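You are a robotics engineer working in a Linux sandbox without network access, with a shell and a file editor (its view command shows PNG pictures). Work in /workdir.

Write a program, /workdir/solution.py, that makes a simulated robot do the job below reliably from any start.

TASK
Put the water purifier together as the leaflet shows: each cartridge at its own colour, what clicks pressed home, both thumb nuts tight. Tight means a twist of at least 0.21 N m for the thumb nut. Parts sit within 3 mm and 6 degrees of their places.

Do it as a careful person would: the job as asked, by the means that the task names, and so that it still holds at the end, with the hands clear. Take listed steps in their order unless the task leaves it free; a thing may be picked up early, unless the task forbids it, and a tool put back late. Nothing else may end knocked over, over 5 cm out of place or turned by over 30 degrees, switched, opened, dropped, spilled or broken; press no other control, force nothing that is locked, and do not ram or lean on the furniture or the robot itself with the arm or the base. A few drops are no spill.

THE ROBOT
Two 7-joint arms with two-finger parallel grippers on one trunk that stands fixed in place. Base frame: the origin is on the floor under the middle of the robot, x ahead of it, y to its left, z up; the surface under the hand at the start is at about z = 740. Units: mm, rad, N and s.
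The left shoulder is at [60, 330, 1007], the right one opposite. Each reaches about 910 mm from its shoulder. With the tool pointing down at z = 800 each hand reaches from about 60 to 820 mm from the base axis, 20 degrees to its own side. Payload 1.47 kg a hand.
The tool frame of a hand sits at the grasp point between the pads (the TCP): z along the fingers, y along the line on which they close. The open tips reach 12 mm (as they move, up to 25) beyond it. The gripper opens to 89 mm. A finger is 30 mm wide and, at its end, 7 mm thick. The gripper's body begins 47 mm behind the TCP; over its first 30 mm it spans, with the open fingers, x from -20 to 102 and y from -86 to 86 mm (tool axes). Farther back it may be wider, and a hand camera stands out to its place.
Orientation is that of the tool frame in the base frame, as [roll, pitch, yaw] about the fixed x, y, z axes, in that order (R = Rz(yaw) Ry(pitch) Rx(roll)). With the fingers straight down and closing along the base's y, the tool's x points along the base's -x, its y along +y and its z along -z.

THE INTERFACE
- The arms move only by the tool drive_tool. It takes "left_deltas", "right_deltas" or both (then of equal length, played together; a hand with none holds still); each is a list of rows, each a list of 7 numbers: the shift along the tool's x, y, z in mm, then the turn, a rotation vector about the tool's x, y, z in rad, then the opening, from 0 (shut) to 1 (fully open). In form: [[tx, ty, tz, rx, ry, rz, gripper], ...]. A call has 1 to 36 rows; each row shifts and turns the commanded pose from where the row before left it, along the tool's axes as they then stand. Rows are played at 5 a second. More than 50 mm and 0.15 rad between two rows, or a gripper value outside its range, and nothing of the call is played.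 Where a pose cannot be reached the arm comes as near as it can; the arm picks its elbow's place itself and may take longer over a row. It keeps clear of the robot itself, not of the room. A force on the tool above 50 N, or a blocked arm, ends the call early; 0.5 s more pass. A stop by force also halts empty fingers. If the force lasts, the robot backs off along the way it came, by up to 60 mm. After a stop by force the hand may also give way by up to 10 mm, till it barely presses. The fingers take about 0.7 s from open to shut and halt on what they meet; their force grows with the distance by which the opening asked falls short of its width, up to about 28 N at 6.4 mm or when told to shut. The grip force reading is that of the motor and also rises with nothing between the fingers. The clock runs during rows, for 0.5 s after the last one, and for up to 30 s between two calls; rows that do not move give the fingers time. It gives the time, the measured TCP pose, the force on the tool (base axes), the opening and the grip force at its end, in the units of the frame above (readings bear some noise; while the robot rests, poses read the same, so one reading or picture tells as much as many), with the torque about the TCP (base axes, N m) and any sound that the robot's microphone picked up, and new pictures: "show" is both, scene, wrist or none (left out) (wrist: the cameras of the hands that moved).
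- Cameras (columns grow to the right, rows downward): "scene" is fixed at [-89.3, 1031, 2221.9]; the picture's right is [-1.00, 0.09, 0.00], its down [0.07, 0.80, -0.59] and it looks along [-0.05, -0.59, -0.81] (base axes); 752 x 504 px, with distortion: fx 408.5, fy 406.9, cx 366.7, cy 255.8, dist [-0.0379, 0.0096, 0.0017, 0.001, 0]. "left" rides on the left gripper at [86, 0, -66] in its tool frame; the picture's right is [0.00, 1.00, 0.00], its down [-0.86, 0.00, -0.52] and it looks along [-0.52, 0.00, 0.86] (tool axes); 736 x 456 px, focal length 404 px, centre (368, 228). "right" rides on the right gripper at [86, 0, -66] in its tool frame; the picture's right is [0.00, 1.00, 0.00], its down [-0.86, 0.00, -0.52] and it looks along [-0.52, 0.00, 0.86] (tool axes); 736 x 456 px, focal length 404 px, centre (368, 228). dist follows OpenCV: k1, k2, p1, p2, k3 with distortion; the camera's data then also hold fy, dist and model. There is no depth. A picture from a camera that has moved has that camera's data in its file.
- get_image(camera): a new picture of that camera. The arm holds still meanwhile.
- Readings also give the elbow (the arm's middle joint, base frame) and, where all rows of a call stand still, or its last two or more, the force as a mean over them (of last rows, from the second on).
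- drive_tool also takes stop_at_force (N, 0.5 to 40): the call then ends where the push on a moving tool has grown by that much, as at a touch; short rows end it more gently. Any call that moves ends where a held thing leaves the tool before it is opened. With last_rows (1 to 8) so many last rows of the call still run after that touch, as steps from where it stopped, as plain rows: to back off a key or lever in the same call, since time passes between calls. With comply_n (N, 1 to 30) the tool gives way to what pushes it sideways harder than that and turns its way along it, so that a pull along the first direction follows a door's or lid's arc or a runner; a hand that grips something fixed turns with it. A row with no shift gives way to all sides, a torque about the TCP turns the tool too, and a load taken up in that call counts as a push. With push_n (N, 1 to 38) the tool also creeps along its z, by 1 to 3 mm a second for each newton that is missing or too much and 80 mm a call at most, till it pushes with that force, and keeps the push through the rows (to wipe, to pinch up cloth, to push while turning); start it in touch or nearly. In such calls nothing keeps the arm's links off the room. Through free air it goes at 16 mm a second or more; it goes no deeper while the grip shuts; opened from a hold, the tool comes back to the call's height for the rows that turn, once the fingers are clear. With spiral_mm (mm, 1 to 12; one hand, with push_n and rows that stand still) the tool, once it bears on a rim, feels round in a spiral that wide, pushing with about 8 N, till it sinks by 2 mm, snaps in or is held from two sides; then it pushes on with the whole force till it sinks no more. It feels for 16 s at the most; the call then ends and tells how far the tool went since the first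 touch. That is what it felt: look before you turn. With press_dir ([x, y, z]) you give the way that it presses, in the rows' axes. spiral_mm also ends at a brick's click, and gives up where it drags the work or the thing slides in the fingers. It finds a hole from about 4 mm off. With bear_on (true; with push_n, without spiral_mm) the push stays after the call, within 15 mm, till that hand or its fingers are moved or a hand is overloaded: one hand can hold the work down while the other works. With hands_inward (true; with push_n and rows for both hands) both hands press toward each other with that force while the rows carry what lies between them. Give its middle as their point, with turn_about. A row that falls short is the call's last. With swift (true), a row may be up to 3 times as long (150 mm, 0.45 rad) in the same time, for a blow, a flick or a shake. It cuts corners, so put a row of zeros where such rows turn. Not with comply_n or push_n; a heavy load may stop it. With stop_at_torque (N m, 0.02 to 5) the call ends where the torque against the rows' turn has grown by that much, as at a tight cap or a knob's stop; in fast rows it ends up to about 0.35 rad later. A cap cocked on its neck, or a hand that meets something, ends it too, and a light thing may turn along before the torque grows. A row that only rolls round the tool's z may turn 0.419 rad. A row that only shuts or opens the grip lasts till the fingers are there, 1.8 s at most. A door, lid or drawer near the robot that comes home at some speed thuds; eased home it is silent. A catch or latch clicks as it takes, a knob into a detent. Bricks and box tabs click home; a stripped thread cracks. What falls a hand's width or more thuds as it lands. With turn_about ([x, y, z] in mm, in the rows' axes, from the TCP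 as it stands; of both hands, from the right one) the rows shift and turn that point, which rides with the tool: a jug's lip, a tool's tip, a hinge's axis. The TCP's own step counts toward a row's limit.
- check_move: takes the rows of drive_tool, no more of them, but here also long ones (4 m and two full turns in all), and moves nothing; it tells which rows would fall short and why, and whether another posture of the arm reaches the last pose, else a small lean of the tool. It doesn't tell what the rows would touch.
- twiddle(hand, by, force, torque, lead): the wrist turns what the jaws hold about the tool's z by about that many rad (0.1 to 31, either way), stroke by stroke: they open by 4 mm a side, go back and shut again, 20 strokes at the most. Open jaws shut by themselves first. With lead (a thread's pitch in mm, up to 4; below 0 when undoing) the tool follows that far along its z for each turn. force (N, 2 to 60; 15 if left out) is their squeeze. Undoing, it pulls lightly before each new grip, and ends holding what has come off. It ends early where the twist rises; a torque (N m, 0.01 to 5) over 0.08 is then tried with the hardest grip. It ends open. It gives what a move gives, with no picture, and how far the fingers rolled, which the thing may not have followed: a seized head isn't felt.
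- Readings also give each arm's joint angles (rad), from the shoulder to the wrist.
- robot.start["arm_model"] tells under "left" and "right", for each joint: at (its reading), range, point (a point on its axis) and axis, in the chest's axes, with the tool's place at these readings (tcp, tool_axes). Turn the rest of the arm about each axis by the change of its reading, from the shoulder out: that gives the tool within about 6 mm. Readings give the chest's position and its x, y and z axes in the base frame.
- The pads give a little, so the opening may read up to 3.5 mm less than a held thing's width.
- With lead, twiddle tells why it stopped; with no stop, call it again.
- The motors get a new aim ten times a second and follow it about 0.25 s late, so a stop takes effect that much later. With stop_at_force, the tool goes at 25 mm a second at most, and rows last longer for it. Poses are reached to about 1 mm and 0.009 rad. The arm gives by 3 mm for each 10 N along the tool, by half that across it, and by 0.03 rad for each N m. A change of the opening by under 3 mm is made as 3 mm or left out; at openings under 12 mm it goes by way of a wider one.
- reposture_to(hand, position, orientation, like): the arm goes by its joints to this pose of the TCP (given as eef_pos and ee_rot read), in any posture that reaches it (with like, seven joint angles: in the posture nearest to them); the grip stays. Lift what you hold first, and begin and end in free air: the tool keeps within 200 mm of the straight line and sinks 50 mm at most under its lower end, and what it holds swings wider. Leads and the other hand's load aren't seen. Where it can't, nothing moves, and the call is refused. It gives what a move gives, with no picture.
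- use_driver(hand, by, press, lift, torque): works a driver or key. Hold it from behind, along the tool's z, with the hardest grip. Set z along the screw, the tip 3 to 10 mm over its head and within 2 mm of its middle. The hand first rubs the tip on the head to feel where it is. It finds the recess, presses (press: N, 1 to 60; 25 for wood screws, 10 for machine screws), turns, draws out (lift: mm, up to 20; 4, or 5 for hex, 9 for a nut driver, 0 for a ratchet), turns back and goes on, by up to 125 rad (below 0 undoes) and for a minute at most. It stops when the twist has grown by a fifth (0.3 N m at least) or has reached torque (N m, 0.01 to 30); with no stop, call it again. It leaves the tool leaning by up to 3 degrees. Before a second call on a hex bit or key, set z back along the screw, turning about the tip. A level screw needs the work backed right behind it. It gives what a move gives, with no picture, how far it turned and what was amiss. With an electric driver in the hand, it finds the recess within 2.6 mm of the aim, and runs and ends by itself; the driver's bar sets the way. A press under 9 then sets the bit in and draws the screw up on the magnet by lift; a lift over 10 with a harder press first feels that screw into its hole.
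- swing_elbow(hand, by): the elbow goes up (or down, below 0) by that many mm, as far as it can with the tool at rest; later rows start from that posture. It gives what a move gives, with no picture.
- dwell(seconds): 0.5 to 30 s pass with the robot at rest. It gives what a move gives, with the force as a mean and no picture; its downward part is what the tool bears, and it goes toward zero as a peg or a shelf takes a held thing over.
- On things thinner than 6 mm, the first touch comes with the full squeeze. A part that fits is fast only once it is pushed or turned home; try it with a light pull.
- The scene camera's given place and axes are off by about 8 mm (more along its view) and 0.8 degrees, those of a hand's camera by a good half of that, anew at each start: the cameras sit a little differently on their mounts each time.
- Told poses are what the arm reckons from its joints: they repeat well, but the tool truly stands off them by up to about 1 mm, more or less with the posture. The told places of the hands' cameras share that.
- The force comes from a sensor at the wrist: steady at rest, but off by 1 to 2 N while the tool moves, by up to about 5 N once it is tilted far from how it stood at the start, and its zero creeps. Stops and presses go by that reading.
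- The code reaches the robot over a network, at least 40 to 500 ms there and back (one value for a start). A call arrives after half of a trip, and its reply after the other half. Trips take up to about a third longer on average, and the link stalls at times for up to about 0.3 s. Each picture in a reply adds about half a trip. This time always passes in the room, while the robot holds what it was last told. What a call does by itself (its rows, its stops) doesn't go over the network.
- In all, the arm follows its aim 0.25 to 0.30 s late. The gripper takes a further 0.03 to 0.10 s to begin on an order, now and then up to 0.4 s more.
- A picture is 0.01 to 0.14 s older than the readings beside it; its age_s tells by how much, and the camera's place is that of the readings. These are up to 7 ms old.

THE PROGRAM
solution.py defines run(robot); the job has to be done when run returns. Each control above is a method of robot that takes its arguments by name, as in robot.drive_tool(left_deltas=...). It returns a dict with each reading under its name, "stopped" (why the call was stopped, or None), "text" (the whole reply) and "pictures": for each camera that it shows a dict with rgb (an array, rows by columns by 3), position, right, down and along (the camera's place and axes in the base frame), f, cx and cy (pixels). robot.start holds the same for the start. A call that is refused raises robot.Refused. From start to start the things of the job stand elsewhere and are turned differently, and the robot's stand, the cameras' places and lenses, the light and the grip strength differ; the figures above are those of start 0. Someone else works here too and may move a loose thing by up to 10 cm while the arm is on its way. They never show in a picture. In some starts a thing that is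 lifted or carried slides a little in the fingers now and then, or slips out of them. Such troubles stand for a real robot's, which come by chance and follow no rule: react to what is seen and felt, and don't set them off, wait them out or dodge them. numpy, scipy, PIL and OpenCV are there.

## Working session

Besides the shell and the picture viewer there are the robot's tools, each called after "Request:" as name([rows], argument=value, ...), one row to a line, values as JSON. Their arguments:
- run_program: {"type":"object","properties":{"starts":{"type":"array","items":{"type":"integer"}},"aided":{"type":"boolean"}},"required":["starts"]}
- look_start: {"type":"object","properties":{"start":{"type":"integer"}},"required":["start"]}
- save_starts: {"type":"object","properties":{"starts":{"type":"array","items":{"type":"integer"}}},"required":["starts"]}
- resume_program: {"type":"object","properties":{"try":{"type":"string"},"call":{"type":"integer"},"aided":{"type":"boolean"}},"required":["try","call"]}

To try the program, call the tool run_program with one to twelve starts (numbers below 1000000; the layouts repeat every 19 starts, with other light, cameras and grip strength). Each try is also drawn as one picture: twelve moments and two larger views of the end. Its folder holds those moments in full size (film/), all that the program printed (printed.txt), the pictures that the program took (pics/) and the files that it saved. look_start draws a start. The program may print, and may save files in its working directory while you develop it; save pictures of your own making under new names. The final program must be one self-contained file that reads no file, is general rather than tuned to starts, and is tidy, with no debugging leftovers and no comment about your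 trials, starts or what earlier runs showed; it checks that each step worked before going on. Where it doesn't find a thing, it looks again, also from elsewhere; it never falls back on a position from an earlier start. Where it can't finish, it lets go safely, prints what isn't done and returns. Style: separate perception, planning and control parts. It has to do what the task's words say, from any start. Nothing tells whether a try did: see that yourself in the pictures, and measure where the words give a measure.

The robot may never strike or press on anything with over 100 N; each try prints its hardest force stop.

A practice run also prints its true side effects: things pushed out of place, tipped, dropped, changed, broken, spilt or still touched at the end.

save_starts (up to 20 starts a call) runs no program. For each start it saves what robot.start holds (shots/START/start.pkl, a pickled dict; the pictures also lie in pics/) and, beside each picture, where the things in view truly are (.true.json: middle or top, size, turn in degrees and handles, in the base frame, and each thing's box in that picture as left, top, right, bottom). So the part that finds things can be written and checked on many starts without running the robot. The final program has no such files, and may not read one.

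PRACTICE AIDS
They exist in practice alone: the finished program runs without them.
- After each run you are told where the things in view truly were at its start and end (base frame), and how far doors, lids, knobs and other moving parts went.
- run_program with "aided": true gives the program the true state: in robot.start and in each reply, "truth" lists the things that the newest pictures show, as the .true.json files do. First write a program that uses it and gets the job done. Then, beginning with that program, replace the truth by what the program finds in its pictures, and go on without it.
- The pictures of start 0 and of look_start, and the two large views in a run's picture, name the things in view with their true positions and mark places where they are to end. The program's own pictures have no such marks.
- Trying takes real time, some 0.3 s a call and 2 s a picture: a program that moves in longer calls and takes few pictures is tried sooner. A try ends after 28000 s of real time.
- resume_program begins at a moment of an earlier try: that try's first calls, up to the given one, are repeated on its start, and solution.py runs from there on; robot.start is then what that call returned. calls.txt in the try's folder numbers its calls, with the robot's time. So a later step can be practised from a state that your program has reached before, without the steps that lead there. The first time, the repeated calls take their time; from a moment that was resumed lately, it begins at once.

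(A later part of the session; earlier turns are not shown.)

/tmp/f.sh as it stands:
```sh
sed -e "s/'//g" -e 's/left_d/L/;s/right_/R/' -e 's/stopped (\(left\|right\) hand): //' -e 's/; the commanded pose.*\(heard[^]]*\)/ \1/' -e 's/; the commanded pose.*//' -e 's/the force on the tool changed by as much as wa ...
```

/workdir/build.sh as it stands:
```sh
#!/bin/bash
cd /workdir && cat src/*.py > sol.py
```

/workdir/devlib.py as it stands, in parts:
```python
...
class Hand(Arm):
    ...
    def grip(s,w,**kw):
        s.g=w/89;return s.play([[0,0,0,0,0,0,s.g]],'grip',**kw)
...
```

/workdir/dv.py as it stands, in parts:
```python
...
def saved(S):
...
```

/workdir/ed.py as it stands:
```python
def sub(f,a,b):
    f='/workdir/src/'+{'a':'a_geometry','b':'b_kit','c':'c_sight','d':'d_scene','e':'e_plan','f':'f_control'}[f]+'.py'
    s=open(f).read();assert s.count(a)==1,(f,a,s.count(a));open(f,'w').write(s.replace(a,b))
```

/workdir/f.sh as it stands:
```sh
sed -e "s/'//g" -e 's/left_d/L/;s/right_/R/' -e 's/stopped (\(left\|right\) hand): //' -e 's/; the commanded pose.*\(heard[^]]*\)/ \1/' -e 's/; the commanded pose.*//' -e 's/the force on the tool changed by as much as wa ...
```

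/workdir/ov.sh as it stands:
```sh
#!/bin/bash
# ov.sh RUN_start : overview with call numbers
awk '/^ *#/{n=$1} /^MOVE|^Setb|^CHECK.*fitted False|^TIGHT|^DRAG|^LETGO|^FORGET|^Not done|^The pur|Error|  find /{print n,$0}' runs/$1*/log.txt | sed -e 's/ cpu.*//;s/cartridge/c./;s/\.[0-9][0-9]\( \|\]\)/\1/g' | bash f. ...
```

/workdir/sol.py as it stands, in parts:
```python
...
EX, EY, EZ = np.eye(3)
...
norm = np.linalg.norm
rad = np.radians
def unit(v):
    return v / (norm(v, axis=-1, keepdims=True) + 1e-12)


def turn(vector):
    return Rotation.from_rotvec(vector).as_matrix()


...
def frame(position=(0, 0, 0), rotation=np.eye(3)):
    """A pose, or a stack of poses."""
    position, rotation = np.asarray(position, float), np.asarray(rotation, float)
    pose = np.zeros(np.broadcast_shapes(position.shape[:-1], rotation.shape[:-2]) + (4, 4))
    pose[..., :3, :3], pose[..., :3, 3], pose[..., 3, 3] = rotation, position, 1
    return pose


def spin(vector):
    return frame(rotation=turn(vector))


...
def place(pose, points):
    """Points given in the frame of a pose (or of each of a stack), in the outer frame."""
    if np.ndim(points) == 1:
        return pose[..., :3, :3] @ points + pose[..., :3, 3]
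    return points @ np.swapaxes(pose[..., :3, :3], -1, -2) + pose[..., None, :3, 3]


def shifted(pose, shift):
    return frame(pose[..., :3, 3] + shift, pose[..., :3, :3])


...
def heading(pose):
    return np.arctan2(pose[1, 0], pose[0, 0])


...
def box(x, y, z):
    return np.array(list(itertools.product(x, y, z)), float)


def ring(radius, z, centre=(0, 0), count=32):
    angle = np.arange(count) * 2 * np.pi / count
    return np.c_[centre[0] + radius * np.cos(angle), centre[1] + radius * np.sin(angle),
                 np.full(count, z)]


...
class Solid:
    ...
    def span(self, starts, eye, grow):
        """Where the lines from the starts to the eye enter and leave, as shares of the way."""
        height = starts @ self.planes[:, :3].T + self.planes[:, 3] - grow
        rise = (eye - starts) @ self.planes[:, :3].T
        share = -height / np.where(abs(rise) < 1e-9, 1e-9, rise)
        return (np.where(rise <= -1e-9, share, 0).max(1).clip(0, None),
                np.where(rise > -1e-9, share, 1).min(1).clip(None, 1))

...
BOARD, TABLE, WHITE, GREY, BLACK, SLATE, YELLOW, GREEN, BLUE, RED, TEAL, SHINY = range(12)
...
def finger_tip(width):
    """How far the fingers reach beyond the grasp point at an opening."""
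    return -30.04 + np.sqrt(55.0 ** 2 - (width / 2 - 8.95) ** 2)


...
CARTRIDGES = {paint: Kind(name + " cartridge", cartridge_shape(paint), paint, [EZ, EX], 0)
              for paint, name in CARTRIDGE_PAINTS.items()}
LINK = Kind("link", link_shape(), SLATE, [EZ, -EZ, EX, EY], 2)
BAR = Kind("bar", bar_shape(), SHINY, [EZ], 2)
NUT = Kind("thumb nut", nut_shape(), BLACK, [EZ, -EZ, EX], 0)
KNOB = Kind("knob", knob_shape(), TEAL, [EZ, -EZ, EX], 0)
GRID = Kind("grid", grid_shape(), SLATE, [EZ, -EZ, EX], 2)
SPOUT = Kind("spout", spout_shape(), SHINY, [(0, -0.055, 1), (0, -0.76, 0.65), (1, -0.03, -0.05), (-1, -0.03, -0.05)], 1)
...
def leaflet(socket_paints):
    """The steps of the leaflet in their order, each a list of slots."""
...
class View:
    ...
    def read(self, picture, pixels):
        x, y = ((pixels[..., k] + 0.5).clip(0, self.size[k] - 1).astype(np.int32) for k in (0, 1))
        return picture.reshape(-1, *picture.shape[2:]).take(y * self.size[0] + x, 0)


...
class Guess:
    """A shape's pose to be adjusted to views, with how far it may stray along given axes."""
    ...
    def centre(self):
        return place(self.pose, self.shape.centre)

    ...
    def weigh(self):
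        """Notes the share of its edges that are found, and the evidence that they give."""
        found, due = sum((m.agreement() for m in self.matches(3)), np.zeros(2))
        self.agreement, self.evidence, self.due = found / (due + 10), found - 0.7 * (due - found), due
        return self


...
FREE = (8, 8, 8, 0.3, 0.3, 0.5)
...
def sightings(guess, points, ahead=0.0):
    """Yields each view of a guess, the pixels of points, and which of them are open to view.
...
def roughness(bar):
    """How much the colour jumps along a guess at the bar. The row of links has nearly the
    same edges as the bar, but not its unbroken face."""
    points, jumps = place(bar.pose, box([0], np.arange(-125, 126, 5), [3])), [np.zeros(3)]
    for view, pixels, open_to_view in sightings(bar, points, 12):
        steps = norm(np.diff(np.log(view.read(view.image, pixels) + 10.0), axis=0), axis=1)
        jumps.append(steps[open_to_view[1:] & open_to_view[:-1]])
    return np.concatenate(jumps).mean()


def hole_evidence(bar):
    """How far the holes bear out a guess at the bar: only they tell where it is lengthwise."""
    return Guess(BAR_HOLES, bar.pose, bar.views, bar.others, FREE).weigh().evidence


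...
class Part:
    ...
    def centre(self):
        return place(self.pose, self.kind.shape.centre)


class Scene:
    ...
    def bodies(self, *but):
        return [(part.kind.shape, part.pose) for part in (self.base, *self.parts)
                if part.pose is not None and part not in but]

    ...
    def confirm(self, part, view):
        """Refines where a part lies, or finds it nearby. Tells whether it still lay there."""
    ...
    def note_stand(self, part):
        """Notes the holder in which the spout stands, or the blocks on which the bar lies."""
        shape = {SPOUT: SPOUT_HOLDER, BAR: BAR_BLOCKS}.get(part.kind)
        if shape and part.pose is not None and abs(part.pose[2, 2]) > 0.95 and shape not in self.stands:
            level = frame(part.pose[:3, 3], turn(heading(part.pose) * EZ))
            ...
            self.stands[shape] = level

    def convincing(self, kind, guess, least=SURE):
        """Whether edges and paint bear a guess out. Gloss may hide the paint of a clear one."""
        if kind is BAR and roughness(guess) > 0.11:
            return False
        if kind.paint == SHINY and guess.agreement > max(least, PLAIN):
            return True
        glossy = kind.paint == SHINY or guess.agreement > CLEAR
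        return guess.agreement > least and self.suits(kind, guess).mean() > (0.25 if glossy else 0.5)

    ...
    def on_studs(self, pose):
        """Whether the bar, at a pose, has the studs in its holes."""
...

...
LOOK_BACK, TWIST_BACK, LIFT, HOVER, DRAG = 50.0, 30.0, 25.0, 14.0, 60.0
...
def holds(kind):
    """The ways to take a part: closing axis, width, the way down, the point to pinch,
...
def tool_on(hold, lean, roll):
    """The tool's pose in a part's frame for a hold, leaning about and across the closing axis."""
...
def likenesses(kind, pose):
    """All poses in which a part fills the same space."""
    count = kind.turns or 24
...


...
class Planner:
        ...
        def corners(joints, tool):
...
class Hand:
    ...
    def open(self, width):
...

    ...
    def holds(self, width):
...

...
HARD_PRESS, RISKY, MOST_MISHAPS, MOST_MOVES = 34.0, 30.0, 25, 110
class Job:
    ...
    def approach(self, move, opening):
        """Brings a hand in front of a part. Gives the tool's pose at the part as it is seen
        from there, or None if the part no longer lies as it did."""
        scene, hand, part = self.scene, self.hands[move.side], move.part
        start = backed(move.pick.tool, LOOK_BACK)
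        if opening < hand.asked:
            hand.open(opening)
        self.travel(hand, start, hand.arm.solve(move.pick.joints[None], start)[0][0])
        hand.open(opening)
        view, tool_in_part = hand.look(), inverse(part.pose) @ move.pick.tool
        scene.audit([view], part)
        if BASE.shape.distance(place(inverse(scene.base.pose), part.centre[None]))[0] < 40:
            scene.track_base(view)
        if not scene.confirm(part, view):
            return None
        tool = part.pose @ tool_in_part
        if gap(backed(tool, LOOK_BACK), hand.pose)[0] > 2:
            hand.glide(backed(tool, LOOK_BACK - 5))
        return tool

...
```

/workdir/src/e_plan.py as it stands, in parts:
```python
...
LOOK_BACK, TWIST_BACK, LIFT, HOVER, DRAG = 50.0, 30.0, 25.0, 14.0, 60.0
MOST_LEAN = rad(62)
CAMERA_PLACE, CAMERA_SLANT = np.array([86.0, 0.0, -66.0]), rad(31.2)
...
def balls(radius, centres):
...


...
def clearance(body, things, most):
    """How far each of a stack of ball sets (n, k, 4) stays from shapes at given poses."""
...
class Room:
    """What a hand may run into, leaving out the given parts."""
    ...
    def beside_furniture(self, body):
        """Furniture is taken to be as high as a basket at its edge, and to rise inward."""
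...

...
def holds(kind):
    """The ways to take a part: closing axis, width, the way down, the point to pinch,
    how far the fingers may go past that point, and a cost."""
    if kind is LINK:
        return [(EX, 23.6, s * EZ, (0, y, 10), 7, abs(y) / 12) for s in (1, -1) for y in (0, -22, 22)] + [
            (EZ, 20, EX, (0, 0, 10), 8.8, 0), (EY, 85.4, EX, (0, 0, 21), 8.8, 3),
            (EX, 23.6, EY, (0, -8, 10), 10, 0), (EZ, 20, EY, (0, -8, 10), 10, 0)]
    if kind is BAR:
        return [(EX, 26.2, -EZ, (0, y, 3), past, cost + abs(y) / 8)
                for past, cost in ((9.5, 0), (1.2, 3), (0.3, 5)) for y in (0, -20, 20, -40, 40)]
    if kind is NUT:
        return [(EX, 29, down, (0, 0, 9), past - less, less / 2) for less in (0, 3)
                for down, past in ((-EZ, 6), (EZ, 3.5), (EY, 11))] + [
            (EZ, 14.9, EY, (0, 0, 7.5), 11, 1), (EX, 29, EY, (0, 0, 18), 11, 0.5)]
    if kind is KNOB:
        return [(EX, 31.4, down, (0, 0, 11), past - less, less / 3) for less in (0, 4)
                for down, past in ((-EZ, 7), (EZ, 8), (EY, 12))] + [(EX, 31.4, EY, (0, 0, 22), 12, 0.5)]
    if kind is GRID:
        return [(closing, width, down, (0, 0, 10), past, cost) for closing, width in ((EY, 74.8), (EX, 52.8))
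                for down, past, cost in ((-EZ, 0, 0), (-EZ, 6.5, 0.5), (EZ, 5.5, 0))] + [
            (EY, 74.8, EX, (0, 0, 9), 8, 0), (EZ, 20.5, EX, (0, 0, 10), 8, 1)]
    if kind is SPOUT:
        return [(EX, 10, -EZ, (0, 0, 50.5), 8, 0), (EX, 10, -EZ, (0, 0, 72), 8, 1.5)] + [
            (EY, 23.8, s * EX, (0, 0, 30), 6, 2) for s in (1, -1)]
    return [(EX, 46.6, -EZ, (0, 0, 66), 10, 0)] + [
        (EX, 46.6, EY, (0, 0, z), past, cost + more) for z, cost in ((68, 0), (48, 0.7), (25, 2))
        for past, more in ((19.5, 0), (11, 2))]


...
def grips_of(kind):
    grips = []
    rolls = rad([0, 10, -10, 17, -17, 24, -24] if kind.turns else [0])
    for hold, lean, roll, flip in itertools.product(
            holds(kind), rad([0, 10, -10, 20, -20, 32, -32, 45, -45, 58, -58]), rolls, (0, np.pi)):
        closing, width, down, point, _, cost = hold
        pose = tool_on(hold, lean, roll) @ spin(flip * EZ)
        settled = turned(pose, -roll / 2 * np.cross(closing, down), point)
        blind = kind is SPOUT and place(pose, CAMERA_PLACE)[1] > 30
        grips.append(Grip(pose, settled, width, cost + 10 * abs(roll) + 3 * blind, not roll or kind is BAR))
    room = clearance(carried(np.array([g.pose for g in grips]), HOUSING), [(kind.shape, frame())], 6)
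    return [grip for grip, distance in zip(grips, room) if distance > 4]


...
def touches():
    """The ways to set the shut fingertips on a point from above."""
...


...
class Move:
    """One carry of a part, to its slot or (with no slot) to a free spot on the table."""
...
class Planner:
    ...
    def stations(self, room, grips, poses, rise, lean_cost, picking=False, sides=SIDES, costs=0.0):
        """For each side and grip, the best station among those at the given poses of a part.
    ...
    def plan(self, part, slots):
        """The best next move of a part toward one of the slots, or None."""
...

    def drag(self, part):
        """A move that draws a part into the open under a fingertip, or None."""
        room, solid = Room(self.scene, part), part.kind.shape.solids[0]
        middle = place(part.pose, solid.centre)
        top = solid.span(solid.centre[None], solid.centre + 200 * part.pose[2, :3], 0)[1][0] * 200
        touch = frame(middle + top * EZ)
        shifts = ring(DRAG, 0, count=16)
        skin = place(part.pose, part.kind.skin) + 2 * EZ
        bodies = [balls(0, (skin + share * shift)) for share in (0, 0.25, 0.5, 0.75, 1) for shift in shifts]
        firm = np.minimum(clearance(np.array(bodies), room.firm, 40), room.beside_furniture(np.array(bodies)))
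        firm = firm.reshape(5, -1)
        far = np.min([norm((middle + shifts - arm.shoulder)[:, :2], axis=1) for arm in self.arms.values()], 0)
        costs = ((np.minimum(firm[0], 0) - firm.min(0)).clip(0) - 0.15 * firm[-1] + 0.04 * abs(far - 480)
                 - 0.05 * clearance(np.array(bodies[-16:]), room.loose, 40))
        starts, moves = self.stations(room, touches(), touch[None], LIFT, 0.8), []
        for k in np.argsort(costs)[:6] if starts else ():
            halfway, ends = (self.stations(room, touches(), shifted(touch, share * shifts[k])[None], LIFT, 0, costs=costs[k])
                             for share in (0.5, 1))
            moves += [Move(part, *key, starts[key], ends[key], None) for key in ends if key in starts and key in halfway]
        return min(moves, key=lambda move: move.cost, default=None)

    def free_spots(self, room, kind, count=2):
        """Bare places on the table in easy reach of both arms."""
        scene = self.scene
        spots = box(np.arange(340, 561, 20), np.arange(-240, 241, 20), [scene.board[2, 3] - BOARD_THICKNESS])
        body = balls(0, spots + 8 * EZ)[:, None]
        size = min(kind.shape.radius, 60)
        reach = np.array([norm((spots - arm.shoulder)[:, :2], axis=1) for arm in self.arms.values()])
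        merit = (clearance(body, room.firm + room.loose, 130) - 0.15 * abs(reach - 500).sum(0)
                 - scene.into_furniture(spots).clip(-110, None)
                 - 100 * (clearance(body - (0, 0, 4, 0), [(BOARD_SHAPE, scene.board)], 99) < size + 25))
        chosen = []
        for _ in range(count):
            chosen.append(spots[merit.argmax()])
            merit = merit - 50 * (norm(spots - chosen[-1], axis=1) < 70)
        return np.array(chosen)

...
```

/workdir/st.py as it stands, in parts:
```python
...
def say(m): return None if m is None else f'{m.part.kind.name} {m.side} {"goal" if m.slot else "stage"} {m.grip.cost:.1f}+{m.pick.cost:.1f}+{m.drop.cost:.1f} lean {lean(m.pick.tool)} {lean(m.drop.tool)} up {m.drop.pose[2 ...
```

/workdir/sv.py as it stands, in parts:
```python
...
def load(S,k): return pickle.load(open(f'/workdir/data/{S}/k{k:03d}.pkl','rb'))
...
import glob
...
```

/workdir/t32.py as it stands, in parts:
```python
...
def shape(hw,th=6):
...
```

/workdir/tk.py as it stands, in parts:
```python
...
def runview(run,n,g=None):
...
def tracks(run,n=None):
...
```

```bash
cd /workdir && export OMP_NUM_THREADS=1; cat > t49.py <<'EOF'
from tk import *
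def rough(bar):
    points=place(bar.pose, box([0], np.arange(-125, 126, 5), [3]));A=[np.zeros(3)];C=[np.zeros(3)]
    for view, pixels, op in sightings(bar, points, 12):
        L=np.log(view.read(view.image, pixels) + 10.0);ok=op[1:]&op[:-1]
        d=np.diff(L,axis=0)
        A.append(norm(d,axis=1)[ok]);C.append(norm(d-d.mean(1,keepdims=True),axis=1)[ok])
    A,C=np.concatenate(A),np.concatenate(C)
    return round(float(A.mean()),3),round(float(C.mean()),3),len(A)
for run in sys.argv[1:]:
    out=[]
    for f in sorted(glob.glob(f'/workdir/runs/{run}*/g???_bar*.pkl')):
        n=int(os.path.basename(f)[1:4])
        for k,g,sc,part in tracks(run,n):
            if part.kind is BAR:
                v=runview(run,n,g);G=Guess(BAR.shape,g['pose'],[v],sc.bodies(part),FREE).weigh()
                out.append((rough(G),n,round(float(G.agreement),2),round(float(hole_evidence(G))),int(G.centre[2]),bool(sc.on_studs(G.pose))))
    on=[o for o in out if 865<o[4]<882]
    print(run,'on',[o[:4] for o in on],'max other',max([o[:5] for o in out if o not in on],key=lambda o:o[0][1],default=None))
EOF
python t49.py $(ls runs | grep "^03[0145]_\|^036_")
```

```text
030_start43 on [((0.033, 0.007, 45), 208, 0.99, 0)] max other ((0.076, 0.015, 31), 196, 0.99, 0, 786)
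030_start44 on [((0.031, 0.005, 42), 177, 0.97, 55), ((0.037, 0.005, 43), 180, 0.96, 11), ((0.039, 0.005, 42), 194, 0.97, 25), ((0.04, 0.013, 43), 197, 0.93, -11), ((0.059, 0.01, 38), 206, 0.99, 0), ((0.062, 0.009, 38), 220, 0.99, 0)] max other ((0.159, 0.025, 27), 210, 0.98, 0, 897)
030_start46 on [((0.043, 0.005, 41), 225, 0.92, 62), ((0.038, 0.008, 40), 229, 0.99, 0), ((0.041, 0.009, 40), 247, 0.99, 0)] max other ((0.096, 0.013, 29), 234, 0.98, 0, 898)
030_start47 on [((0.016, 0.003, 43), 182, 0.99, 52), ((0.028, 0.004, 44), 185, 0.99, 48), ((0.032, 0.003, 43), 200, 0.97, 61), ((0.028, 0.008, 44), 203, 0.93, -26), ((0.046, 0.01, 40), 248, 0.99, 0), ((0.03, 0.002, 43), 313, 0.99, 53)] max other ((0.179, 0.025, 29), 252, 0.98, 0, 896)
030_start48 on [((0.047, 0.012, 39), 204, 0.98, 0)] max other ((0.094, 0.021, 28), 196, 0.98, 0, 913)
030_start49 on [((0.042, 0.006, 45), 184, 0.99, 0)] max other ((0.081, 0.011, 31), 169, 0.99, 0, 787)
030_start50 on [((0.047, 0.014, 44), 186, 0.99, 0)] max other ((0.08, 0.017, 31), 175, 0.99, 0, 913)
031_start51 on [((0.037, 0.006, 41), 202, 0.99, 0)] max other ((0.099, 0.011, 30), 190, 0.98, 0, 789)
031_start52 on [((0.048, 0.006, 42), 299, 0.96, 67)] max other ((0.039, 0.008, 42), 285, 0.99, 124, 766)
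031_start53 on [((0.043, 0.014, 40), 213, 0.93, 0)] max other ((0.112, 0.022, 30), 205, 0.95, 0, 914)
031_start54 on [((0.022, 0.005, 43), 194, 0.99, 51)] max other ((0.055, 0.008, 44), 184, 0.98, 105, 787)
031_start55 on [((0.052, 0.008, 39), 200, 0.99, 0)] max other ((0.136, 0.019, 28), 188, 0.98, 0, 789)
031_start56 on [((0.043, 0.013, 40), 201, 0.97, 0)] max other ((0.106, 0.021, 29), 193, 0.98, 0, 908)
031_start57 on [((0.023, 0.007, 44), 198, 0.98, 52)] max other ((0.078, 0.015, 45), 188, 0.99, 0, 789)
031_start58 on [((0.035, 0.012, 42), 177, 0.99, 59)] max other ((0.077, 0.018, 38), 167, 0.99, 0, 788)
034_start52 on [((0.018, 0.004, 52), 299, 0.99, 40), ((0.038, 0.004, 44), 309, 0.98, 55), ((0.034, 0.003, 44), 323, 0.99, 53)] max other ((0.042, 0.009, 53), 289, 0.98, 0, 788)
034_start55 on [((0.05, 0.009, 39), 249, 0.97, 0), ((0.037, 0.006, 43), 257, 0.99, 61), ((0.036, 0.01, 43), 275, 0.97, 65)] max other ((0.137, 0.019, 28), 237, 0.98, 0, 789)
035_start43 on [((0.137, 0.041, 44), 322, 0.77, 6), ((0.151, 0.07, 38), 336, 0.76, 0), ((0.174, 0.053, 44), 350, 0.74, 12), ((0.165, 0.048, 45), 375, 0.74, 14), ((0.139, 0.055, 43), 389, 0.78, 0), ((0.147, 0.059, 53), 401, 0.61, 32), ((0.148, 0.077, 42), 416, 0.68, 0), ((0.195, 0.083, 41), 431, 0.76, 0), ((0.215, 0.095, 48), 443, 0.7, 0), ((0.222, 0.097, 46), 451, 0.77, 0)] max other ((0.18, 0.056, 44), 361, 0.76, 9, 887)
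035_start47 on [((0.209, 0.07, 42), 229, 0.79, 0), ((0.205, 0.069, 43), 239, 0.8, 0)] max other ((0.022, 0.003, 43), 214, 0.99, 96, 762)
035_start53 on [((0.154, 0.071, 42), 506, 0.76, 0), ((0.138, 0.053, 41), 514, 0.77, 0)] max other ((0.237, 0.024, 40), 497, 0.53, 0, 764)
035_start57 on [((0.137, 0.066, 40), 254, 0.8, 0), ((0.167, 0.057, 44), 267, 0.72, 3), ((0.148, 0.047, 45), 279, 0.74, 0), ((0.154, 0.051, 44), 287, 0.7, 0)] max other ((0.081, 0.013, 44), 239, 0.99, 50, 788)
036_start43 on [((0.027, 0.006, 44), 675, 0.99, 57), ((0.025, 0.005, 44), 689, 0.97, 31)] max other ((0.042, 0.018, 44), 649, 0.92, 43, 758)
036_start47 on [] max other ((0.051, 0.018, 42), 367, 0.98, 119, 751)
036_start53 on [] max other ((0.053, 0.022, 36), 697, 0.99, 117, 753)
036_start57 on [] max other ((0.096, 0.019, 44), 266, 0.99, 0, 752)
```

```bash
cd /workdir && export OMP_NUM_THREADS=1; cat p1.py st.py; ./ov.sh 029_start42 130 | grep -A30 "MOVE bar" | head -24; grep -h "^MOVE" runs/03[014]*/log.txt | awk '{for(i=1;i<=NF;i++) if($i=="cost"){split($(i+1),a,"+"); print $2=="thumb"?"nut":($3=="cartridge"?"cart":$2), a[1]}}' | sort | uniq -c | tr '\n' ';'
```

```text
from dv import *
start=pickle.load(open('/workdir/shots/6/start.pkl','rb'))
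def lean(t): return round(np.degrees(np.arccos(-t[2,2].clip(-1,1))))
def camup(t): return '^' if t[2,0]>.05 else 'v' if t[2,0]<-.05 else '-'
for S in map(int,sys.argv[1:]):
    sc,V=saved(S);[sc.note_stand(p) for p in sc.parts];pl=Planner(sc,start);t0=time.time();print('START',S,sc.base.pose[:2,3])
    for step in leaflet(sc.socket_paints):
        for n in range(12):
            todo=[s for s in step if s.part is None]
            if not todo: break
            t=time.time()
            mv=[pl.plan(p,[s for s in todo if s.kind is p.kind]) for p in sc.parts if p.slot is None and any(s.kind is p.kind for s in todo)]
            mv=[m for m in mv if m]
            if not mv or min(m.cost for m in mv)>RISKY:
                D=[d for d in (pl.drag(p) for p in sc.parts if p.slot is None and any(s.kind is p.kind for s in todo)) if d]
                if not D: print('  NO PLAN',[s.kind.name for s in todo]);break
                d=D[0];sh=(d.drop.tool-d.pick.tool)[:3,3];print('  DRAG',d.part.kind.name,d.side,d.cost,lean(d.pick.tool),sh,round(time.time()-t,1));d.part.pose=shifted(d.part.pose,sh);continue
            m=min(mv,key=lambda m:m.cost)
            print(f'  {m.part.kind.name[:10]:10} {m.side[0]} {"goal " if m.slot else "stage"} cost {m.grip.cost:.1f}+{m.pick.cost:.1f}+{m.drop.cost:.1f} lean {lean(m.pick.tool)}{camup(m.pick.tool)} {lean(m.drop.tool)}{camup(m.drop.tool)} up {m.drop.pose[2,2]:.1f} {m.drop.pose[:3,3] if not m.slot else ""} t{time.time()-t:.1f}',flush=True)
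            m.part.pose=m.drop.pose
            if m.slot: m.slot.part=m.part;m.part.slot=m.slot
    print('  total',round(time.time()-t0))
from dv import *
def state(run,n):
    d=pickle.load(open(glob.glob(f'runs/{run}*/s{n:03d}.pkl')[0],'rb'));sc=Scene()
    for s,(m,w) in d['eyes'].items(): sc.eyes[s].mount,sc.eyes[s].white=m,w
    sc.base.pose,sc.board,sc.socket_paints,sc.furniture=d['base'],d['board'],d['paints'],d['furniture']
    sc.stands={(BAR_BLOCKS if b else SPOUT_HOLDER):p for b,p in d["stands"]};sc.surveyed=True
    for p,(x,l) in zip(sc.parts,d['parts']): p.pose=x
    steps=leaflet(sc.socket_paints)
    for s,(i,t) in zip([s for st in steps for s in st],d['slots']):
        if i is not None: s.part=sc.parts[i];s.part.slot=s;s.tight=t
    return sc,Planner(sc,d['start']),steps
def lean(t): return round(np.degrees(np.arccos(-t[2,2].clip(-1,1))))
def say(m): return None if m is None else f'{m.part.kind.name} {m.side} {"goal" if m.slot else "stage"} {m.grip.cost:.1f}+{m.pick.cost:.1f}+{m.drop.cost:.1f} lean {lean(m.pick.tool)} {lean(m.drop.tool)} up {m.drop.pose[2,2]:.1f} to {m.drop.pose[:3,3].round()}'
#165 MOVE bar right goal cost 3+2.4+1.2 lean 36 33 from [804 -36 763] to [694 -35 871]
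#170 Setback: a finger met something on its way to the bar
#171 MOVE bar right goal cost 3+2.3+1.2 lean 36 33 from [804 -36 762] to [694 -35 871]
#175 find bar True [860.6 -37 812.5 ] up [-0 -0 1. ] agree 0.83
#175 MOVE bar right goal cost 7.2+3+1.3 lean 37 34 from [860.6 -37 812.5 ] to [694 -35 871]
#181 Setback: the fingers did not close on the bar
#183 MOVE bar right goal cost 7.2+3.3+1.3 lean 36 34 from [861 -37 812.5 ] to [694 -35 871]
#188 Setback: the fingers did not close on the bar
#190 DRAG bar right cost 17.7 lean 45 from [861 -38 812] by [-42 -42 0. ]
#201 find bar True [804 -35 763] up [-0. 0. 1.] agree 0.99
#201 MOVE bar right goal cost 3+2.4+1.2 lean 36 33 from [804 -35 763] to [694 -35 871]
#205 find bar True [838 -14.9 805] up [ 0. -0. 1.] agree 0.77
#205 MOVE bar left goal cost 0+2+2.9 lean 45 45 from [838 -14.9 805] to [694 -35 871]
#213 Setback: the fingers did not close on the bar
#215 MOVE bar right goal cost 3+2+1.7 lean 35 33 from [838 -14 805] to [694 -35 871]
#223 Setback: the fingers did not close on the bar
#225 MOVE bar left goal cost 0+5+2.9 lean 45 45 from [838 -14.5 805.3 ] to [694 -35 871]
#231 find bar True [805 -35 763] up [-0. 0. 1.] agree 0.99
#231 MOVE bar right goal cost 3+2.3+1.2 lean 36 33 from [805 -35 763] to [694 -35 871]
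#237 find bar True [833 -76 827] up [-0 0 0] agree 0.75
#237 MOVE bar right goal cost 0+0.8+1.1 lean 41 32 from [833 -76 827] to [694 -35 871]
#245 Setback: the fingers did not close on the bar
#247 DRAG bar right cost 11.3 lean 45 from [832 -74 827.7 ] by [-42 -42 0. ]
#260 find bar True [805 -36.6 764] up [0. 0. 1.] agree 0.98
     14 bar 0.0;     11 bar 1.7;      3 bar 3.0;      1 bar 6.7;     76 cart 0.0;      6 cart 0.7;     14 cart 2.0;      5 cart 2.7;      6 cart 4.0;     19 grid 0.0;     20 knob 0.0;     38 link 0.0;      2 link 1.8;      3 link 3.0;     41 nut 0.0;      1 nut 0.5;     19 spout 0.0;
```

```bash
cd /workdir && export OMP_NUM_THREADS=1; grep "^MOVE bar" runs/03[014]*/log.txt runs/019_start2[37]/log.txt runs/020_start{27,33}/log.txt | bash f.sh 130 | grep -v "cost 0+\|cost 1.7"; cat > t50.py <<'EOF'
from dv import *
import collections
for kind in (BAR,LINK,GRID,SPOUT,NUT,KNOB,CARTRIDGES[RED]):
    print(kind.name)
    for hold in holds(kind):
        closing,width,down,point,past,cost=hold
        if kind is BAR and point[1]: continue
        row=[]
        for roll in ([0,10,17,24] if kind.turns else [0]):
            b=[]
            for lean in (0,32,58):
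                pose=tool_on(hold,rad(lean),rad(roll))
                pads=place(pose,box((-15.5,15.5),(-width/2,width/2),[finger_tip(width)]))@down
                b.append(round(float(pads.reshape(2,2).max(0).min()-(kind.shape.corners@down).min()),1))
            row.append(b)
        print('  ',width,down,point,past,row)
EOF
python t50.py
```

```text
runs/030_start46/log.txt:MOVE bar left goal cost 3+8.6+7.4 lean 60 58 from [804.43 14.74 763.63] to [695.4 15.21 871.48]
runs/030_start47/log.txt:MOVE bar left goal cost 3+0+0.1 lean 10 10 from [378.54 41.03 742. ] to [645.31 13.58 869.84]
runs/031_start52/log.txt:MOVE bar left goal cost 3+8+7.5 lean 60 59 from [804.64 14.9 766.4 ] to [695.68 12.9 872.21]
runs/034_start52/log.txt:MOVE bar left goal cost 6.7+3.5+1.7 lean 33 33 from [804.69 13.65 764.2 ] to [695.49 12.43 872.74]
bar
   26.2 [-0. -0. -1.] (0, 0, 3) 9.5 [[12.5, 12.5, 12.5], [6.0, 6.0, 6.0], [1.6, 1.6, 1.6], [-2.6, -2.6, -2.6]]
   26.2 [-0. -0. -1.] (0, 0, 3) 1.2 [[4.2, 4.2, 4.2], [-2.3, -2.3, -2.3], [-6.7, -6.7, -6.7], [-10.9, -10.9, -10.9]]
   26.2 [-0. -0. -1.] (0, 0, 3) 0.3 [[3.3, 3.3, 3.3], [-3.2, -3.2, -3.2], [-7.6, -7.6, -7.6], [-11.8, -11.8, -11.8]]
link
   23.6 [0. 0. 1.] (0, 0, 10) 7 [[17.0, 17.0, 17.0], [11.0, 11.0, 11.0], [6.9, 6.9, 6.9], [2.9, 2.9, 2.9]]
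   23.6 [0. 0. 1.] (0, -22, 10) 7 [[17.0, 17.0, 17.0], [11.0, 11.0, 11.0], [6.9, 6.9, 6.9], [2.9, 2.9, 2.9]]
   23.6 [0. 0. 1.] (0, 22, 10) 7 [[17.0, 17.0, 17.0], [11.0, 11.0, 11.0], [6.9, 6.9, 6.9], [2.9, 2.9, 2.9]]
   23.6 [-0. -0. -1.] (0, 0, 10) 7 [[17.0, 17.0, 17.0], [11.0, 11.0, 11.0], [6.9, 6.9, 6.9], [2.9, 2.9, 2.9]]
   23.6 [-0. -0. -1.] (0, -22, 10) 7 [[17.0, 17.0, 17.0], [11.0, 11.0, 11.0], [6.9, 6.9, 6.9], [2.9, 2.9, 2.9]]
   23.6 [-0. -0. -1.] (0, 22, 10) 7 [[17.0, 17.0, 17.0], [11.0, 11.0, 11.0], [6.9, 6.9, 6.9], [2.9, 2.9, 2.9]]
   20 [1. 0. 0.] (0, 0, 10) 8.8 [[20.6, 20.6, 20.6], [15.2, 15.2, 15.2], [11.5, 11.5, 11.5], [8.0, 8.0, 8.0]]
   85.4 [1. 0. 0.] (0, 0, 21) 8.8 [[20.6, 20.6, 20.6], [3.9, 3.9, 3.9], [-7.6, -7.6, -7.6], [-18.6, -18.6, -18.6]]
   23.6 [0. 1. 0.] (0, -8, 10) 10 [[44.7, 44.7, 44.7], [38.7, 38.7, 38.7], [34.6, 34.6, 34.6], [30.6, 30.6, 30.6]]
   20 [0. 1. 0.] (0, -8, 10) 10 [[44.7, 44.7, 44.7], [39.3, 39.3, 39.3], [35.6, 35.6, 35.6], [32.1, 32.1, 32.1]]
grid
   74.8 [-0. -0. -1.] (0, 0, 10) 0 [[8.3, 8.3, 8.3], [-6.6, -6.6, -6.6], [-16.8, -16.8, -16.8], [-26.6, -26.6, -26.6]]
   74.8 [-0. -0. -1.] (0, 0, 10) 6.5 [[14.8, 14.8, 14.8], [-0.1, -0.1, -0.1], [-10.3, -10.3, -10.3], [-20.1, -20.1, -20.1]]
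   74.8 [0. 0. 1.] (0, 0, 10) 5.5 [[15.5, 15.5, 15.5], [0.6, 0.6, 0.6], [-9.6, -9.6, -9.6], [-19.4, -19.4, -19.4]]
   52.8 [-0. -0. -1.] (0, 0, 10) 0 [[8.3, 8.3, 8.3], [-2.8, -2.8, -2.8], [-10.4, -10.4, -10.4], [-17.6, -17.6, -17.6]]
   52.8 [-0. -0. -1.] (0, 0, 10) 6.5 [[14.8, 14.8, 14.8], [3.7, 3.7, 3.7], [-3.9, -3.9, -3.9], [-11.1, -11.1, -11.1]]
   52.8 [0. 0. 1.] (0, 0, 10) 5.5 [[15.5, 15.5, 15.5], [4.4, 4.4, 4.4], [-3.2, -3.2, -3.2], [-10.4, -10.4, -10.4]]
   74.8 [1. 0. 0.] (0, 0, 9) 8 [[34.4, 34.4, 34.4], [19.5, 19.5, 19.5], [9.3, 9.3, 9.3], [-0.5, -0.5, -0.5]]
   20.5 [1. 0. 0.] (0, 0, 10) 8 [[34.4, 34.4, 34.4], [28.9, 28.9, 28.9], [25.2, 25.2, 25.2], [21.6, 21.6, 21.6]]
spout
   10 [-0. -0. -1.] (0, 0, 50.5) 8 [[63.4, 63.4, 63.4], [59.8, 59.8, 59.8], [57.3, 57.3, 57.3], [54.9, 54.9, 54.9]]
   10 [-0. -0. -1.] (0, 0, 72) 8 [[41.9, 41.9, 41.9], [38.3, 38.3, 38.3], [35.8, 35.8, 35.8], [33.4, 33.4, 33.4]]
   23.8 [1. 0. 0.] (0, 0, 30) 6 [[15.0, 15.0, 15.0], [9.0, 9.0, 9.0], [4.8, 4.8, 4.8], [0.8, 0.8, 0.8]]
   23.8 [-1. -0. -0.] (0, 0, 30) 6 [[15.0, 15.0, 15.0], [9.0, 9.0, 9.0], [4.8, 4.8, 4.8], [0.8, 0.8, 0.8]]
thumb nut
   29 [-0. -0. -1.] (0, 0, 9) 6 [[11.9, 11.9, 11.9]]
   29 [0. 0. 1.] (0, 0, 9) 3.5 [[12.5, 12.5, 12.5]]
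   29 [0. 1. 0.] (0, 0, 9) 11 [[25.2, 25.2, 25.2]]
   29 [-0. -0. -1.] (0, 0, 9) 3 [[8.9, 8.9, 8.9]]
   29 [0. 0. 1.] (0, 0, 9) 0.5 [[9.5, 9.5, 9.5]]
   29 [0. 1. 0.] (0, 0, 9) 8 [[22.2, 22.2, 22.2]]
   14.9 [0. 1. 0.] (0, 0, 7.5) 11 [[25.2, 25.2, 25.2]]
   29 [0. 1. 0.] (0, 0, 18) 11 [[25.2, 25.2, 25.2]]
knob
   31.4 [-0. -0. -1.] (0, 0, 11) 7 [[18.0, 18.0, 18.0]]
   31.4 [0. 0. 1.] (0, 0, 11) 8 [[19.0, 19.0, 19.0]]
   31.4 [0. 1. 0.] (0, 0, 11) 12 [[27.7, 27.7, 27.7]]
   31.4 [-0. -0. -1.] (0, 0, 11) 3 [[14.0, 14.0, 14.0]]
   31.4 [0. 0. 1.] (0, 0, 11) 4 [[15.0, 15.0, 15.0]]
   31.4 [0. 1. 0.] (0, 0, 11) 8 [[23.7, 23.7, 23.7]]
   31.4 [0. 1. 0.] (0, 0, 22) 12 [[27.7, 27.7, 27.7]]
red cartridge
   46.6 [-0. -0. -1.] (0, 0, 66) 10 [[44.8, 44.8, 44.8]]
   46.6 [0. 1. 0.] (0, 0, 68) 19.5 [[42.6, 42.6, 42.6]]
   46.6 [0. 1. 0.] (0, 0, 68) 11 [[34.1, 34.1, 34.1]]
   46.6 [0. 1. 0.] (0, 0, 48) 19.5 [[42.6, 42.6, 42.6]]
   46.6 [0. 1. 0.] (0, 0, 48) 11 [[34.1, 34.1, 34.1]]
   46.6 [0. 1. 0.] (0, 0, 25) 19.5 [[42.6, 42.6, 42.6]]
   46.6 [0. 1. 0.] (0, 0, 25) 11 [[34.1, 34.1, 34.1]]grep: runs/019_start2[37]/log.txt: No such file or directory
```

```bash
cd /workdir && export OMP_NUM_THREADS=1 && cp -r src bak/src_036 && python - <<'EOF'
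from ed import sub
sub('d','''    """How much the colour jumps along a guess at the bar. The row of links has nearly the
    same edges as the bar, but not its unbroken face."""''','''    """How much the hue jumps along a guess at the bar. The row of links has nearly the
    same edges as the bar, but the cartridges show in its gaps."""''')
sub('d','''        steps = norm(np.diff(np.log(view.read(view.image, pixels) + 10.0), axis=0), axis=1)
''','''        steps = np.diff(np.log(view.read(view.image, pixels) + 10.0), axis=0).std(1)
''')
sub('d',"if kind is BAR and roughness(guess) > 0.11:","if kind is BAR and guess.agreement < 0.9 and roughness(guess) > 0.018:")
sub('e',"for past, cost in ((9.5, 0), (1.2, 3), (0.3, 5))","for past, cost in ((9.5, 0), (12.3, 0.5), (1.2, 3), (0.3, 5))")
sub('e','''        pose = tool_on(hold, lean, roll) @ spin(flip * EZ)
''','''        pose = tool_on(hold, lean, roll) @ spin(flip * EZ)
        tips = place(pose, box((-15.5, 15.5), (-width / 2, width / 2), [finger_tip(width)])) @ down
        if tips.reshape(2, 2).max(0).min() < (kind.shape.corners @ down).min() + LEAST_BITE:
            continue
''')
sub('e',"MOST_LEAN = rad(62)","MOST_LEAN, LEAST_BITE = rad(62), 2.8")
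old=open('src/e_plan.py').read()
a=old.index('    def drag(self, part):');b=old.index('    def free_spots(')
new='''    def drag(self, part):
        """A move that draws a part into the open under a fingertip, or None."""
        room, solid, moves = Room(self.scene, part), part.kind.shape.solids[0], []
        shifts, costs = self.ways_out(part, room)
        for offset in np.outer((0, 110, -110) if part.kind is BAR else [0], EY):
            inner = solid.centre + offset
            top = solid.span(inner[None], inner + 200 * part.pose[2, :3], 0)[1][0] * 200
            touch, lever = frame(place(part.pose, inner) + top * EZ), part.pose[:3, :3] @ offset
            skew = 0.02 * (norm(lever) - unit(shifts) @ lever) + 0.03 * norm(np.cross(unit(shifts), lever), axis=1)
            starts = self.stations(room, touches(), touch[None], LIFT, 0.8)
            for k in np.argsort(costs + skew)[:6] if starts else ():
                halfway, ends = (self.stations(room, touches(), shifted(touch, share * shifts[k])[None], LIFT, 0,
                                               costs=costs[k] + skew[k]) for share in (0.5, 1))
                moves += [Move(part, *key, starts[key], ends[key], None)
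                          for key in ends if key in starts and key in halfway]
        return min(moves, key=lambda move: move.cost, default=None)

    def ways_out(self, part, room):
        """Shifts of a part along the ground, and a cost for each: low if it runs into
        nothing and ends in the open, within easy reach."""
        shifts = np.vstack([ring(DRAG * size, 0, count=16) for size in (1, 2)[:1 + (part.kind is BAR)]])
        shifts = shifts @ turn(-heading(part.pose) * EZ)
        skin = place(part.pose, part.kind.skin) + 2 * EZ
        bodies = np.array([balls(0, skin + share * shift) for share in np.linspace(0, 1, 7) for shift in shifts])
        firm = np.minimum(clearance(bodies, room.firm, 40), room.beside_furniture(bodies)).reshape(7, -1)
        far = np.min([norm((part.centre + shifts - arm.shoulder)[:, :2], axis=1) for arm in self.arms.values()], 0)
        return shifts, ((np.minimum(firm[0], 0) - firm.min(0)).clip(0) - 0.15 * firm[-1] + 0.04 * abs(far - 480)
                        - 0.05 * clearance(bodies[-len(shifts):], room.loose, 40))

'''
open('src/e_plan.py','w').write(old[:a]+new+old[b:])
sub('f','''        if not scene.confirm(part, view):
            return None
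''','''        if not scene.confirm(part, view):
            self.planner.failures += [(move.side, move.pick.tool)] * (part.pose is None)
            return None
''')
EOF
grep -n "failures" src/*.py; cat > t51.py <<'EOF'
from dv import *
from st import say,lean
start=pickle.load(open('/workdir/shots/6/start.pkl','rb'))
mode=sys.argv[1]
for S in map(int,sys.argv[2:]):
  for dx,ang in {'f':((64,0),(150,0),(150,.3)),'n':((None,0),)}[mode]:
    sc,V=saved(S);bar=sc.parts[5]
    bar.pose=frame((sc.base.pose[:3,3]+(110,0,12)))
    [sc.note_stand(p) for p in sc.parts];pl=Planner(sc,start);t0=time.time();steps=leaflet(sc.socket_paints)
    for step in steps[:2]:
        for s in step:
            p=[p for p in sc.parts if p.kind is s.kind and p.slot is None][0];p.pose=sc.base.pose@s.home;p.slot=s;s.part=p
    if dx: bar.pose=frame(sc.base.pose[:3,3]+(dx+ang*40,0,0),turn(ang*EZ))
    line=f'{S} {bar.centre.round()} '
    for n in range(14):
        m=pl.plan(bar,steps[2])
        d=pl.drag(bar) if m is None or m.cost>RISKY else None
        if d:
            sh=(d.drop.tool-d.pick.tool)[:3,3];line+=f'{d.side[0]}{lean(d.pick.tool)}@{(d.pick.pose[:3,3]-bar.centre)[1]:.0f}:{sh[0]:.0f},{sh[1]:.0f} ';bar.pose=shifted(bar.pose,sh);continue
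        if m is None: line+='STUCK';break
        line+='| '+say(m)[4:]+' '
        if m.slot: break
        bar.pose=m.drop.pose
    print(line,round(time.time()-t0),flush=True)
EOF
./build.sh; python t51.py n $(seq 19 37) | cut -c1-100
```

```text
src/e_plan.py:272:        self.failures = []
src/e_plan.py:277:        self.failures.append((side, station.tool))
src/e_plan.py:279:        self.failures.pop()
src/e_plan.py:309:            for failed_side, failed in self.failures:
src/f_control.py:306:            self.planner.failures += [(move.side, move.pick.tool)] * (part.pose is None)
19 [755. -86. 764.] | right goal 0.0+1.7+0.4 lean 20 20 up 1.0 to [645. -86. 871.]  1
20 [755. -35. 764.] | right goal 1.7+0.2+0.2 lean 14 11 up 1.0 to [645. -35. 872.]  1
21 [755. -86. 764.] | right goal 1.7+0.1+0.2 lean 14 11 up 1.0 to [645. -86. 871.]  1
22 [755. -35. 764.] | right goal 1.7+0.2+0.2 lean 14 11 up 1.0 to [645. -35. 871.]  1
23 [804. -36. 763.] | right goal 1.7+4.7+2.9 lean 46 45 up 1.0 to [694. -36. 871.]  1
24 [755. -85. 764.] | right goal 1.7+0.1+0.2 lean 14 11 up 1.0 to [645. -85. 871.]  1
25 [755.  64. 764.] | left goal 1.7+0.1+0.2 lean 14 11 up 1.0 to [645.  65. 871.]  1
26 [755. -85. 764.] | right goal 1.7+0.1+0.2 lean 14 11 up 1.0 to [645. -85. 872.]  1
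27 [805.  15. 764.] | left goal 6.7+3.6+1.7 lean 33 32 up 1.0 to [695.  15. 871.]  1
28 [755.  14. 763.] | left goal 1.7+0.2+0.4 lean 22 21 up 1.0 to [645.  14. 871.]  1
29 [755.  15. 764.] | left goal 1.7+0.2+0.4 lean 22 21 up 1.0 to [645.  15. 872.]  1
30 [755. -35. 764.] | right goal 1.7+0.2+0.2 lean 14 11 up 1.0 to [645. -35. 872.]  1
31 [755.  15. 763.] | left goal 1.7+0.2+0.4 lean 22 21 up 1.0 to [645.  15. 871.]  1
32 [755. 114. 764.] | left goal 0.0+0.9+0.4 lean 20 20 up 1.0 to [645. 114. 871.]  1
33 [805.  15. 764.] | left goal 6.7+3.7+1.7 lean 33 32 up 1.0 to [695.  15. 872.]  1
34 [805. 115. 764.] | left goal 1.7+1.9+0.4 lean 22 21 up 1.0 to [695. 115. 871.]  1
35 [755.  15. 764.] | left goal 1.7+0.2+0.4 lean 22 21 up 1.0 to [645.  15. 872.]  1
36 [755. -86. 764.] | right goal 1.7+0.1+0.2 lean 14 11 up 1.0 to [645. -86. 871.]  1
37 [754.  15. 763.] | left goal 1.7+0.2+0.4 lean 22 21 up 1.0 to [644.  15. 871.]  1
```

```bash
cd /workdir && export OMP_NUM_THREADS=1 && cat > t52.py <<'EOF'
from dv import *
from st import say,lean
start=pickle.load(open('/workdir/shots/6/start.pkl','rb'))
for S in (27,23):
    sc,V=saved(S);bar=sc.parts[5]
    [sc.note_stand(p) for p in sc.parts];pl=Planner(sc,start);t0=time.time();steps=leaflet(sc.socket_paints)
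    for step in steps[:2]:
        for s in step:
            p=[p for p in sc.parts if p.kind is s.kind and p.slot is None][0];p.pose=sc.base.pose@s.home;p.slot=s;s.part=p
    picks=pl.picks(bar);room=Room(sc,bar);slot=steps[2][0]
    drops=pl.stations(room,list({g:None for _,g in picks}),likenesses(BAR,sc.base.pose@slot.home),slot.lead+HOVER,2.0)
    M=sorted([Move(bar,*k,picks[k],drops[k],slot) for k in drops if k in picks],key=lambda m:m.cost)
    print(S,bar.centre,sc.board[2,3])
    for m in M[:14:2]: print('  ',say(m),m.grip.pose[:3,3].round())
EOF
python t52.py; python t51.py f 19 23 27 28 32 34 | cut -c1-260
```

```text
27 [804.67  15.2  763.83] 748.9549061116609
   bar left goal 6.7+3.5+1.7 lean 33 32 up 1.0 to [695.  15. 871.] [  3. -42.  26.]
   bar left goal 6.7+3.5+1.7 lean 33 32 up 1.0 to [695.  15. 871.] [  3. -42.  26.]
   bar left goal 7.2+3.6+1.6 lean 33 32 up 1.0 to [695.  15. 871.] [  3. -42.  24.]
   bar left goal 7.2+3.7+1.6 lean 33 32 up 1.0 to [695.  15. 871.] [-3. 42. 24.]
   bar left goal 4.2+5.0+3.4 lean 46 45 up 1.0 to [695.  15. 871.] [-3. 26. 26.]
   bar left goal 6.7+4.3+3.4 lean 46 45 up 1.0 to [695.  15. 871.] [  3. -46.  26.]
   bar left goal 6.0+5.0+3.8 lean 47 46 up 1.0 to [695.  15. 871.] [ 5. 14. 25.]
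23 [804.17 -36.25 763.16] 748.3618691610735
   bar right goal 4.2+3.3+1.7 lean 33 32 up 1.0 to [694. -36. 871.] [ -3. -22.  26.]
   bar right goal 4.2+3.3+1.7 lean 33 32 up 1.0 to [694. -36. 871.] [ 3. 22. 26.]
   bar right goal 1.7+4.7+2.9 lean 46 45 up 1.0 to [694. -36. 871.] [-3. -6. 26.]
   bar right goal 4.7+3.5+1.6 lean 33 32 up 1.0 to [694. -36. 871.] [ 3. 22. 24.]
   bar right goal 2.2+5.0+2.9 lean 46 45 up 1.0 to [694. -36. 871.] [ 3.  6. 23.]
   bar right goal 4.7+3.5+2.3 lean 33 32 up 1.0 to [694. -36. 871.] [ 3. 22. 24.]
   bar right goal 6.7+3.3+1.0 lean 22 21 up 1.0 to [694. -36. 871.] [ -3. -39.  26.]
19 [709. -86. 752.] r25@-110:0,-120 r0@-110:0,-120 | right goal 3.0+0.0+0.0 lean 0 0 up 1.0 to [645. -86. 871.]  3
19 [795. -86. 752.] r25@0:0,-60 r25@0:0,60 r25@0:0,-60 r25@0:0,60 r25@0:0,-60 r25@0:0,60 r25@0:0,-60 r25@0:0,60 r25@0:0,-60 r25@0:0,60 r25@0:0,-60 r25@0:0,60 r25@0:0,-60 r25@0:0,60  26
19 [807. -86. 752.] r25@0:-46,-38 | left goal 8.0+3.2+1.1 lean 32 32 up 1.0 to [645. -86. 871.]  1
23 [758. -36. 751.] r25@-110:0,-120 r25@-110:0,-60 | right goal 3.0+0.6+0.6 lean 10 10 up 1.0 to [694. -36. 871.]  2
23 [844. -36. 751.] r25@-110:0,-120 r25@-110:0,-120 r25@0:-23,-55 r25@0:-111,-46 | right goal 3.0+1.0+1.1 lean 32 32 up 1.0 to [694. -36. 871.]  6
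23 [856. -36. 751.] l25@105:-35,115 | left goal 3.0+3.7+2.8 lean 45 45 up 1.0 to [694. -36. 871.]  1
27 [759.  15. 752.] l25@110:0,120 l25@110:0,120 | left goal 3.0+0.4+0.4 lean 20 20 up 1.0 to [695.  15. 871.]  3
27 [845.  15. 752.] l25@110:0,120 l25@110:0,120 l25@0:-60,0 l25@0:-120,0 | left goal 3.0+0.2+0.4 lean 20 20 up 1.0 to [695.  15. 871.]  6
27 [857.  15. 752.] l25@105:-77,92 | left stage 8.0+4.3+7.0 lean 58 58 up 1.0 to [440.   0. 740.] | left goal 3.0+0.2+0.4 lean 20 20 up 1.0 to [695.  15. 871.]  1
28 [709.  14. 751.] l25@110:0,120 l0@110:0,120 | left goal 3.0+0.0+0.0 lean 0 0 up 1.0 to [645.  14. 871.]  3
28 [795.  14. 751.] l25@110:0,120 l25@0:0,120 l25@0:-55,23 | left goal 3.0+0.0+0.0 lean 0 0 up 1.0 to [645.  14. 871.]  6
28 [807.  14. 751.] l25@105:-77,92 | left stage 8.0+4.3+7.2 lean 58 58 up 1.0 to [380.  40. 739.] | left goal 3.0+0.0+0.0 lean 0 0 up 1.0 to [645.  14. 871.]  2
32 [709. 114. 752.] l25@110:0,120 l0@110:0,120 | left goal 3.0+0.0+0.0 lean 0 0 up 1.0 to [645. 114. 871.]  3
32 [795. 114. 752.] l25@0:0,120 l25@0:0,120 l25@0:-60,0 | left goal 3.0+0.0+0.0 lean 0 0 up 1.0 to [645. 114. 871.]  6
32 [807. 114. 752.] | left stage 8.0+3.6+7.5 lean 58 58 up 1.0 to [380. 100. 740.] | left goal 3.0+0.0+0.0 lean 0 0 up 1.0 to [645. 114. 871.]  1
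34 [759. 115. 752.] l25@110:0,60 l25@110:0,120 | left goal 3.0+0.2+0.1 lean 0 0 up 1.0 to [695. 115. 871.]  2
34 [845. 115. 752.] l25@110:0,120 l25@0:0,120 l25@0:-55,23 l25@0:-23,-55 | left goal 3.0+0.8+0.1 lean 0 0 up 1.0 to [695. 115. 871.]  7
34 [857. 115. 752.] l25@105:-35,115 | left goal 3.0+4.2+1.1 lean 32 32 up 1.0 to [695. 115. 871.]  1
```

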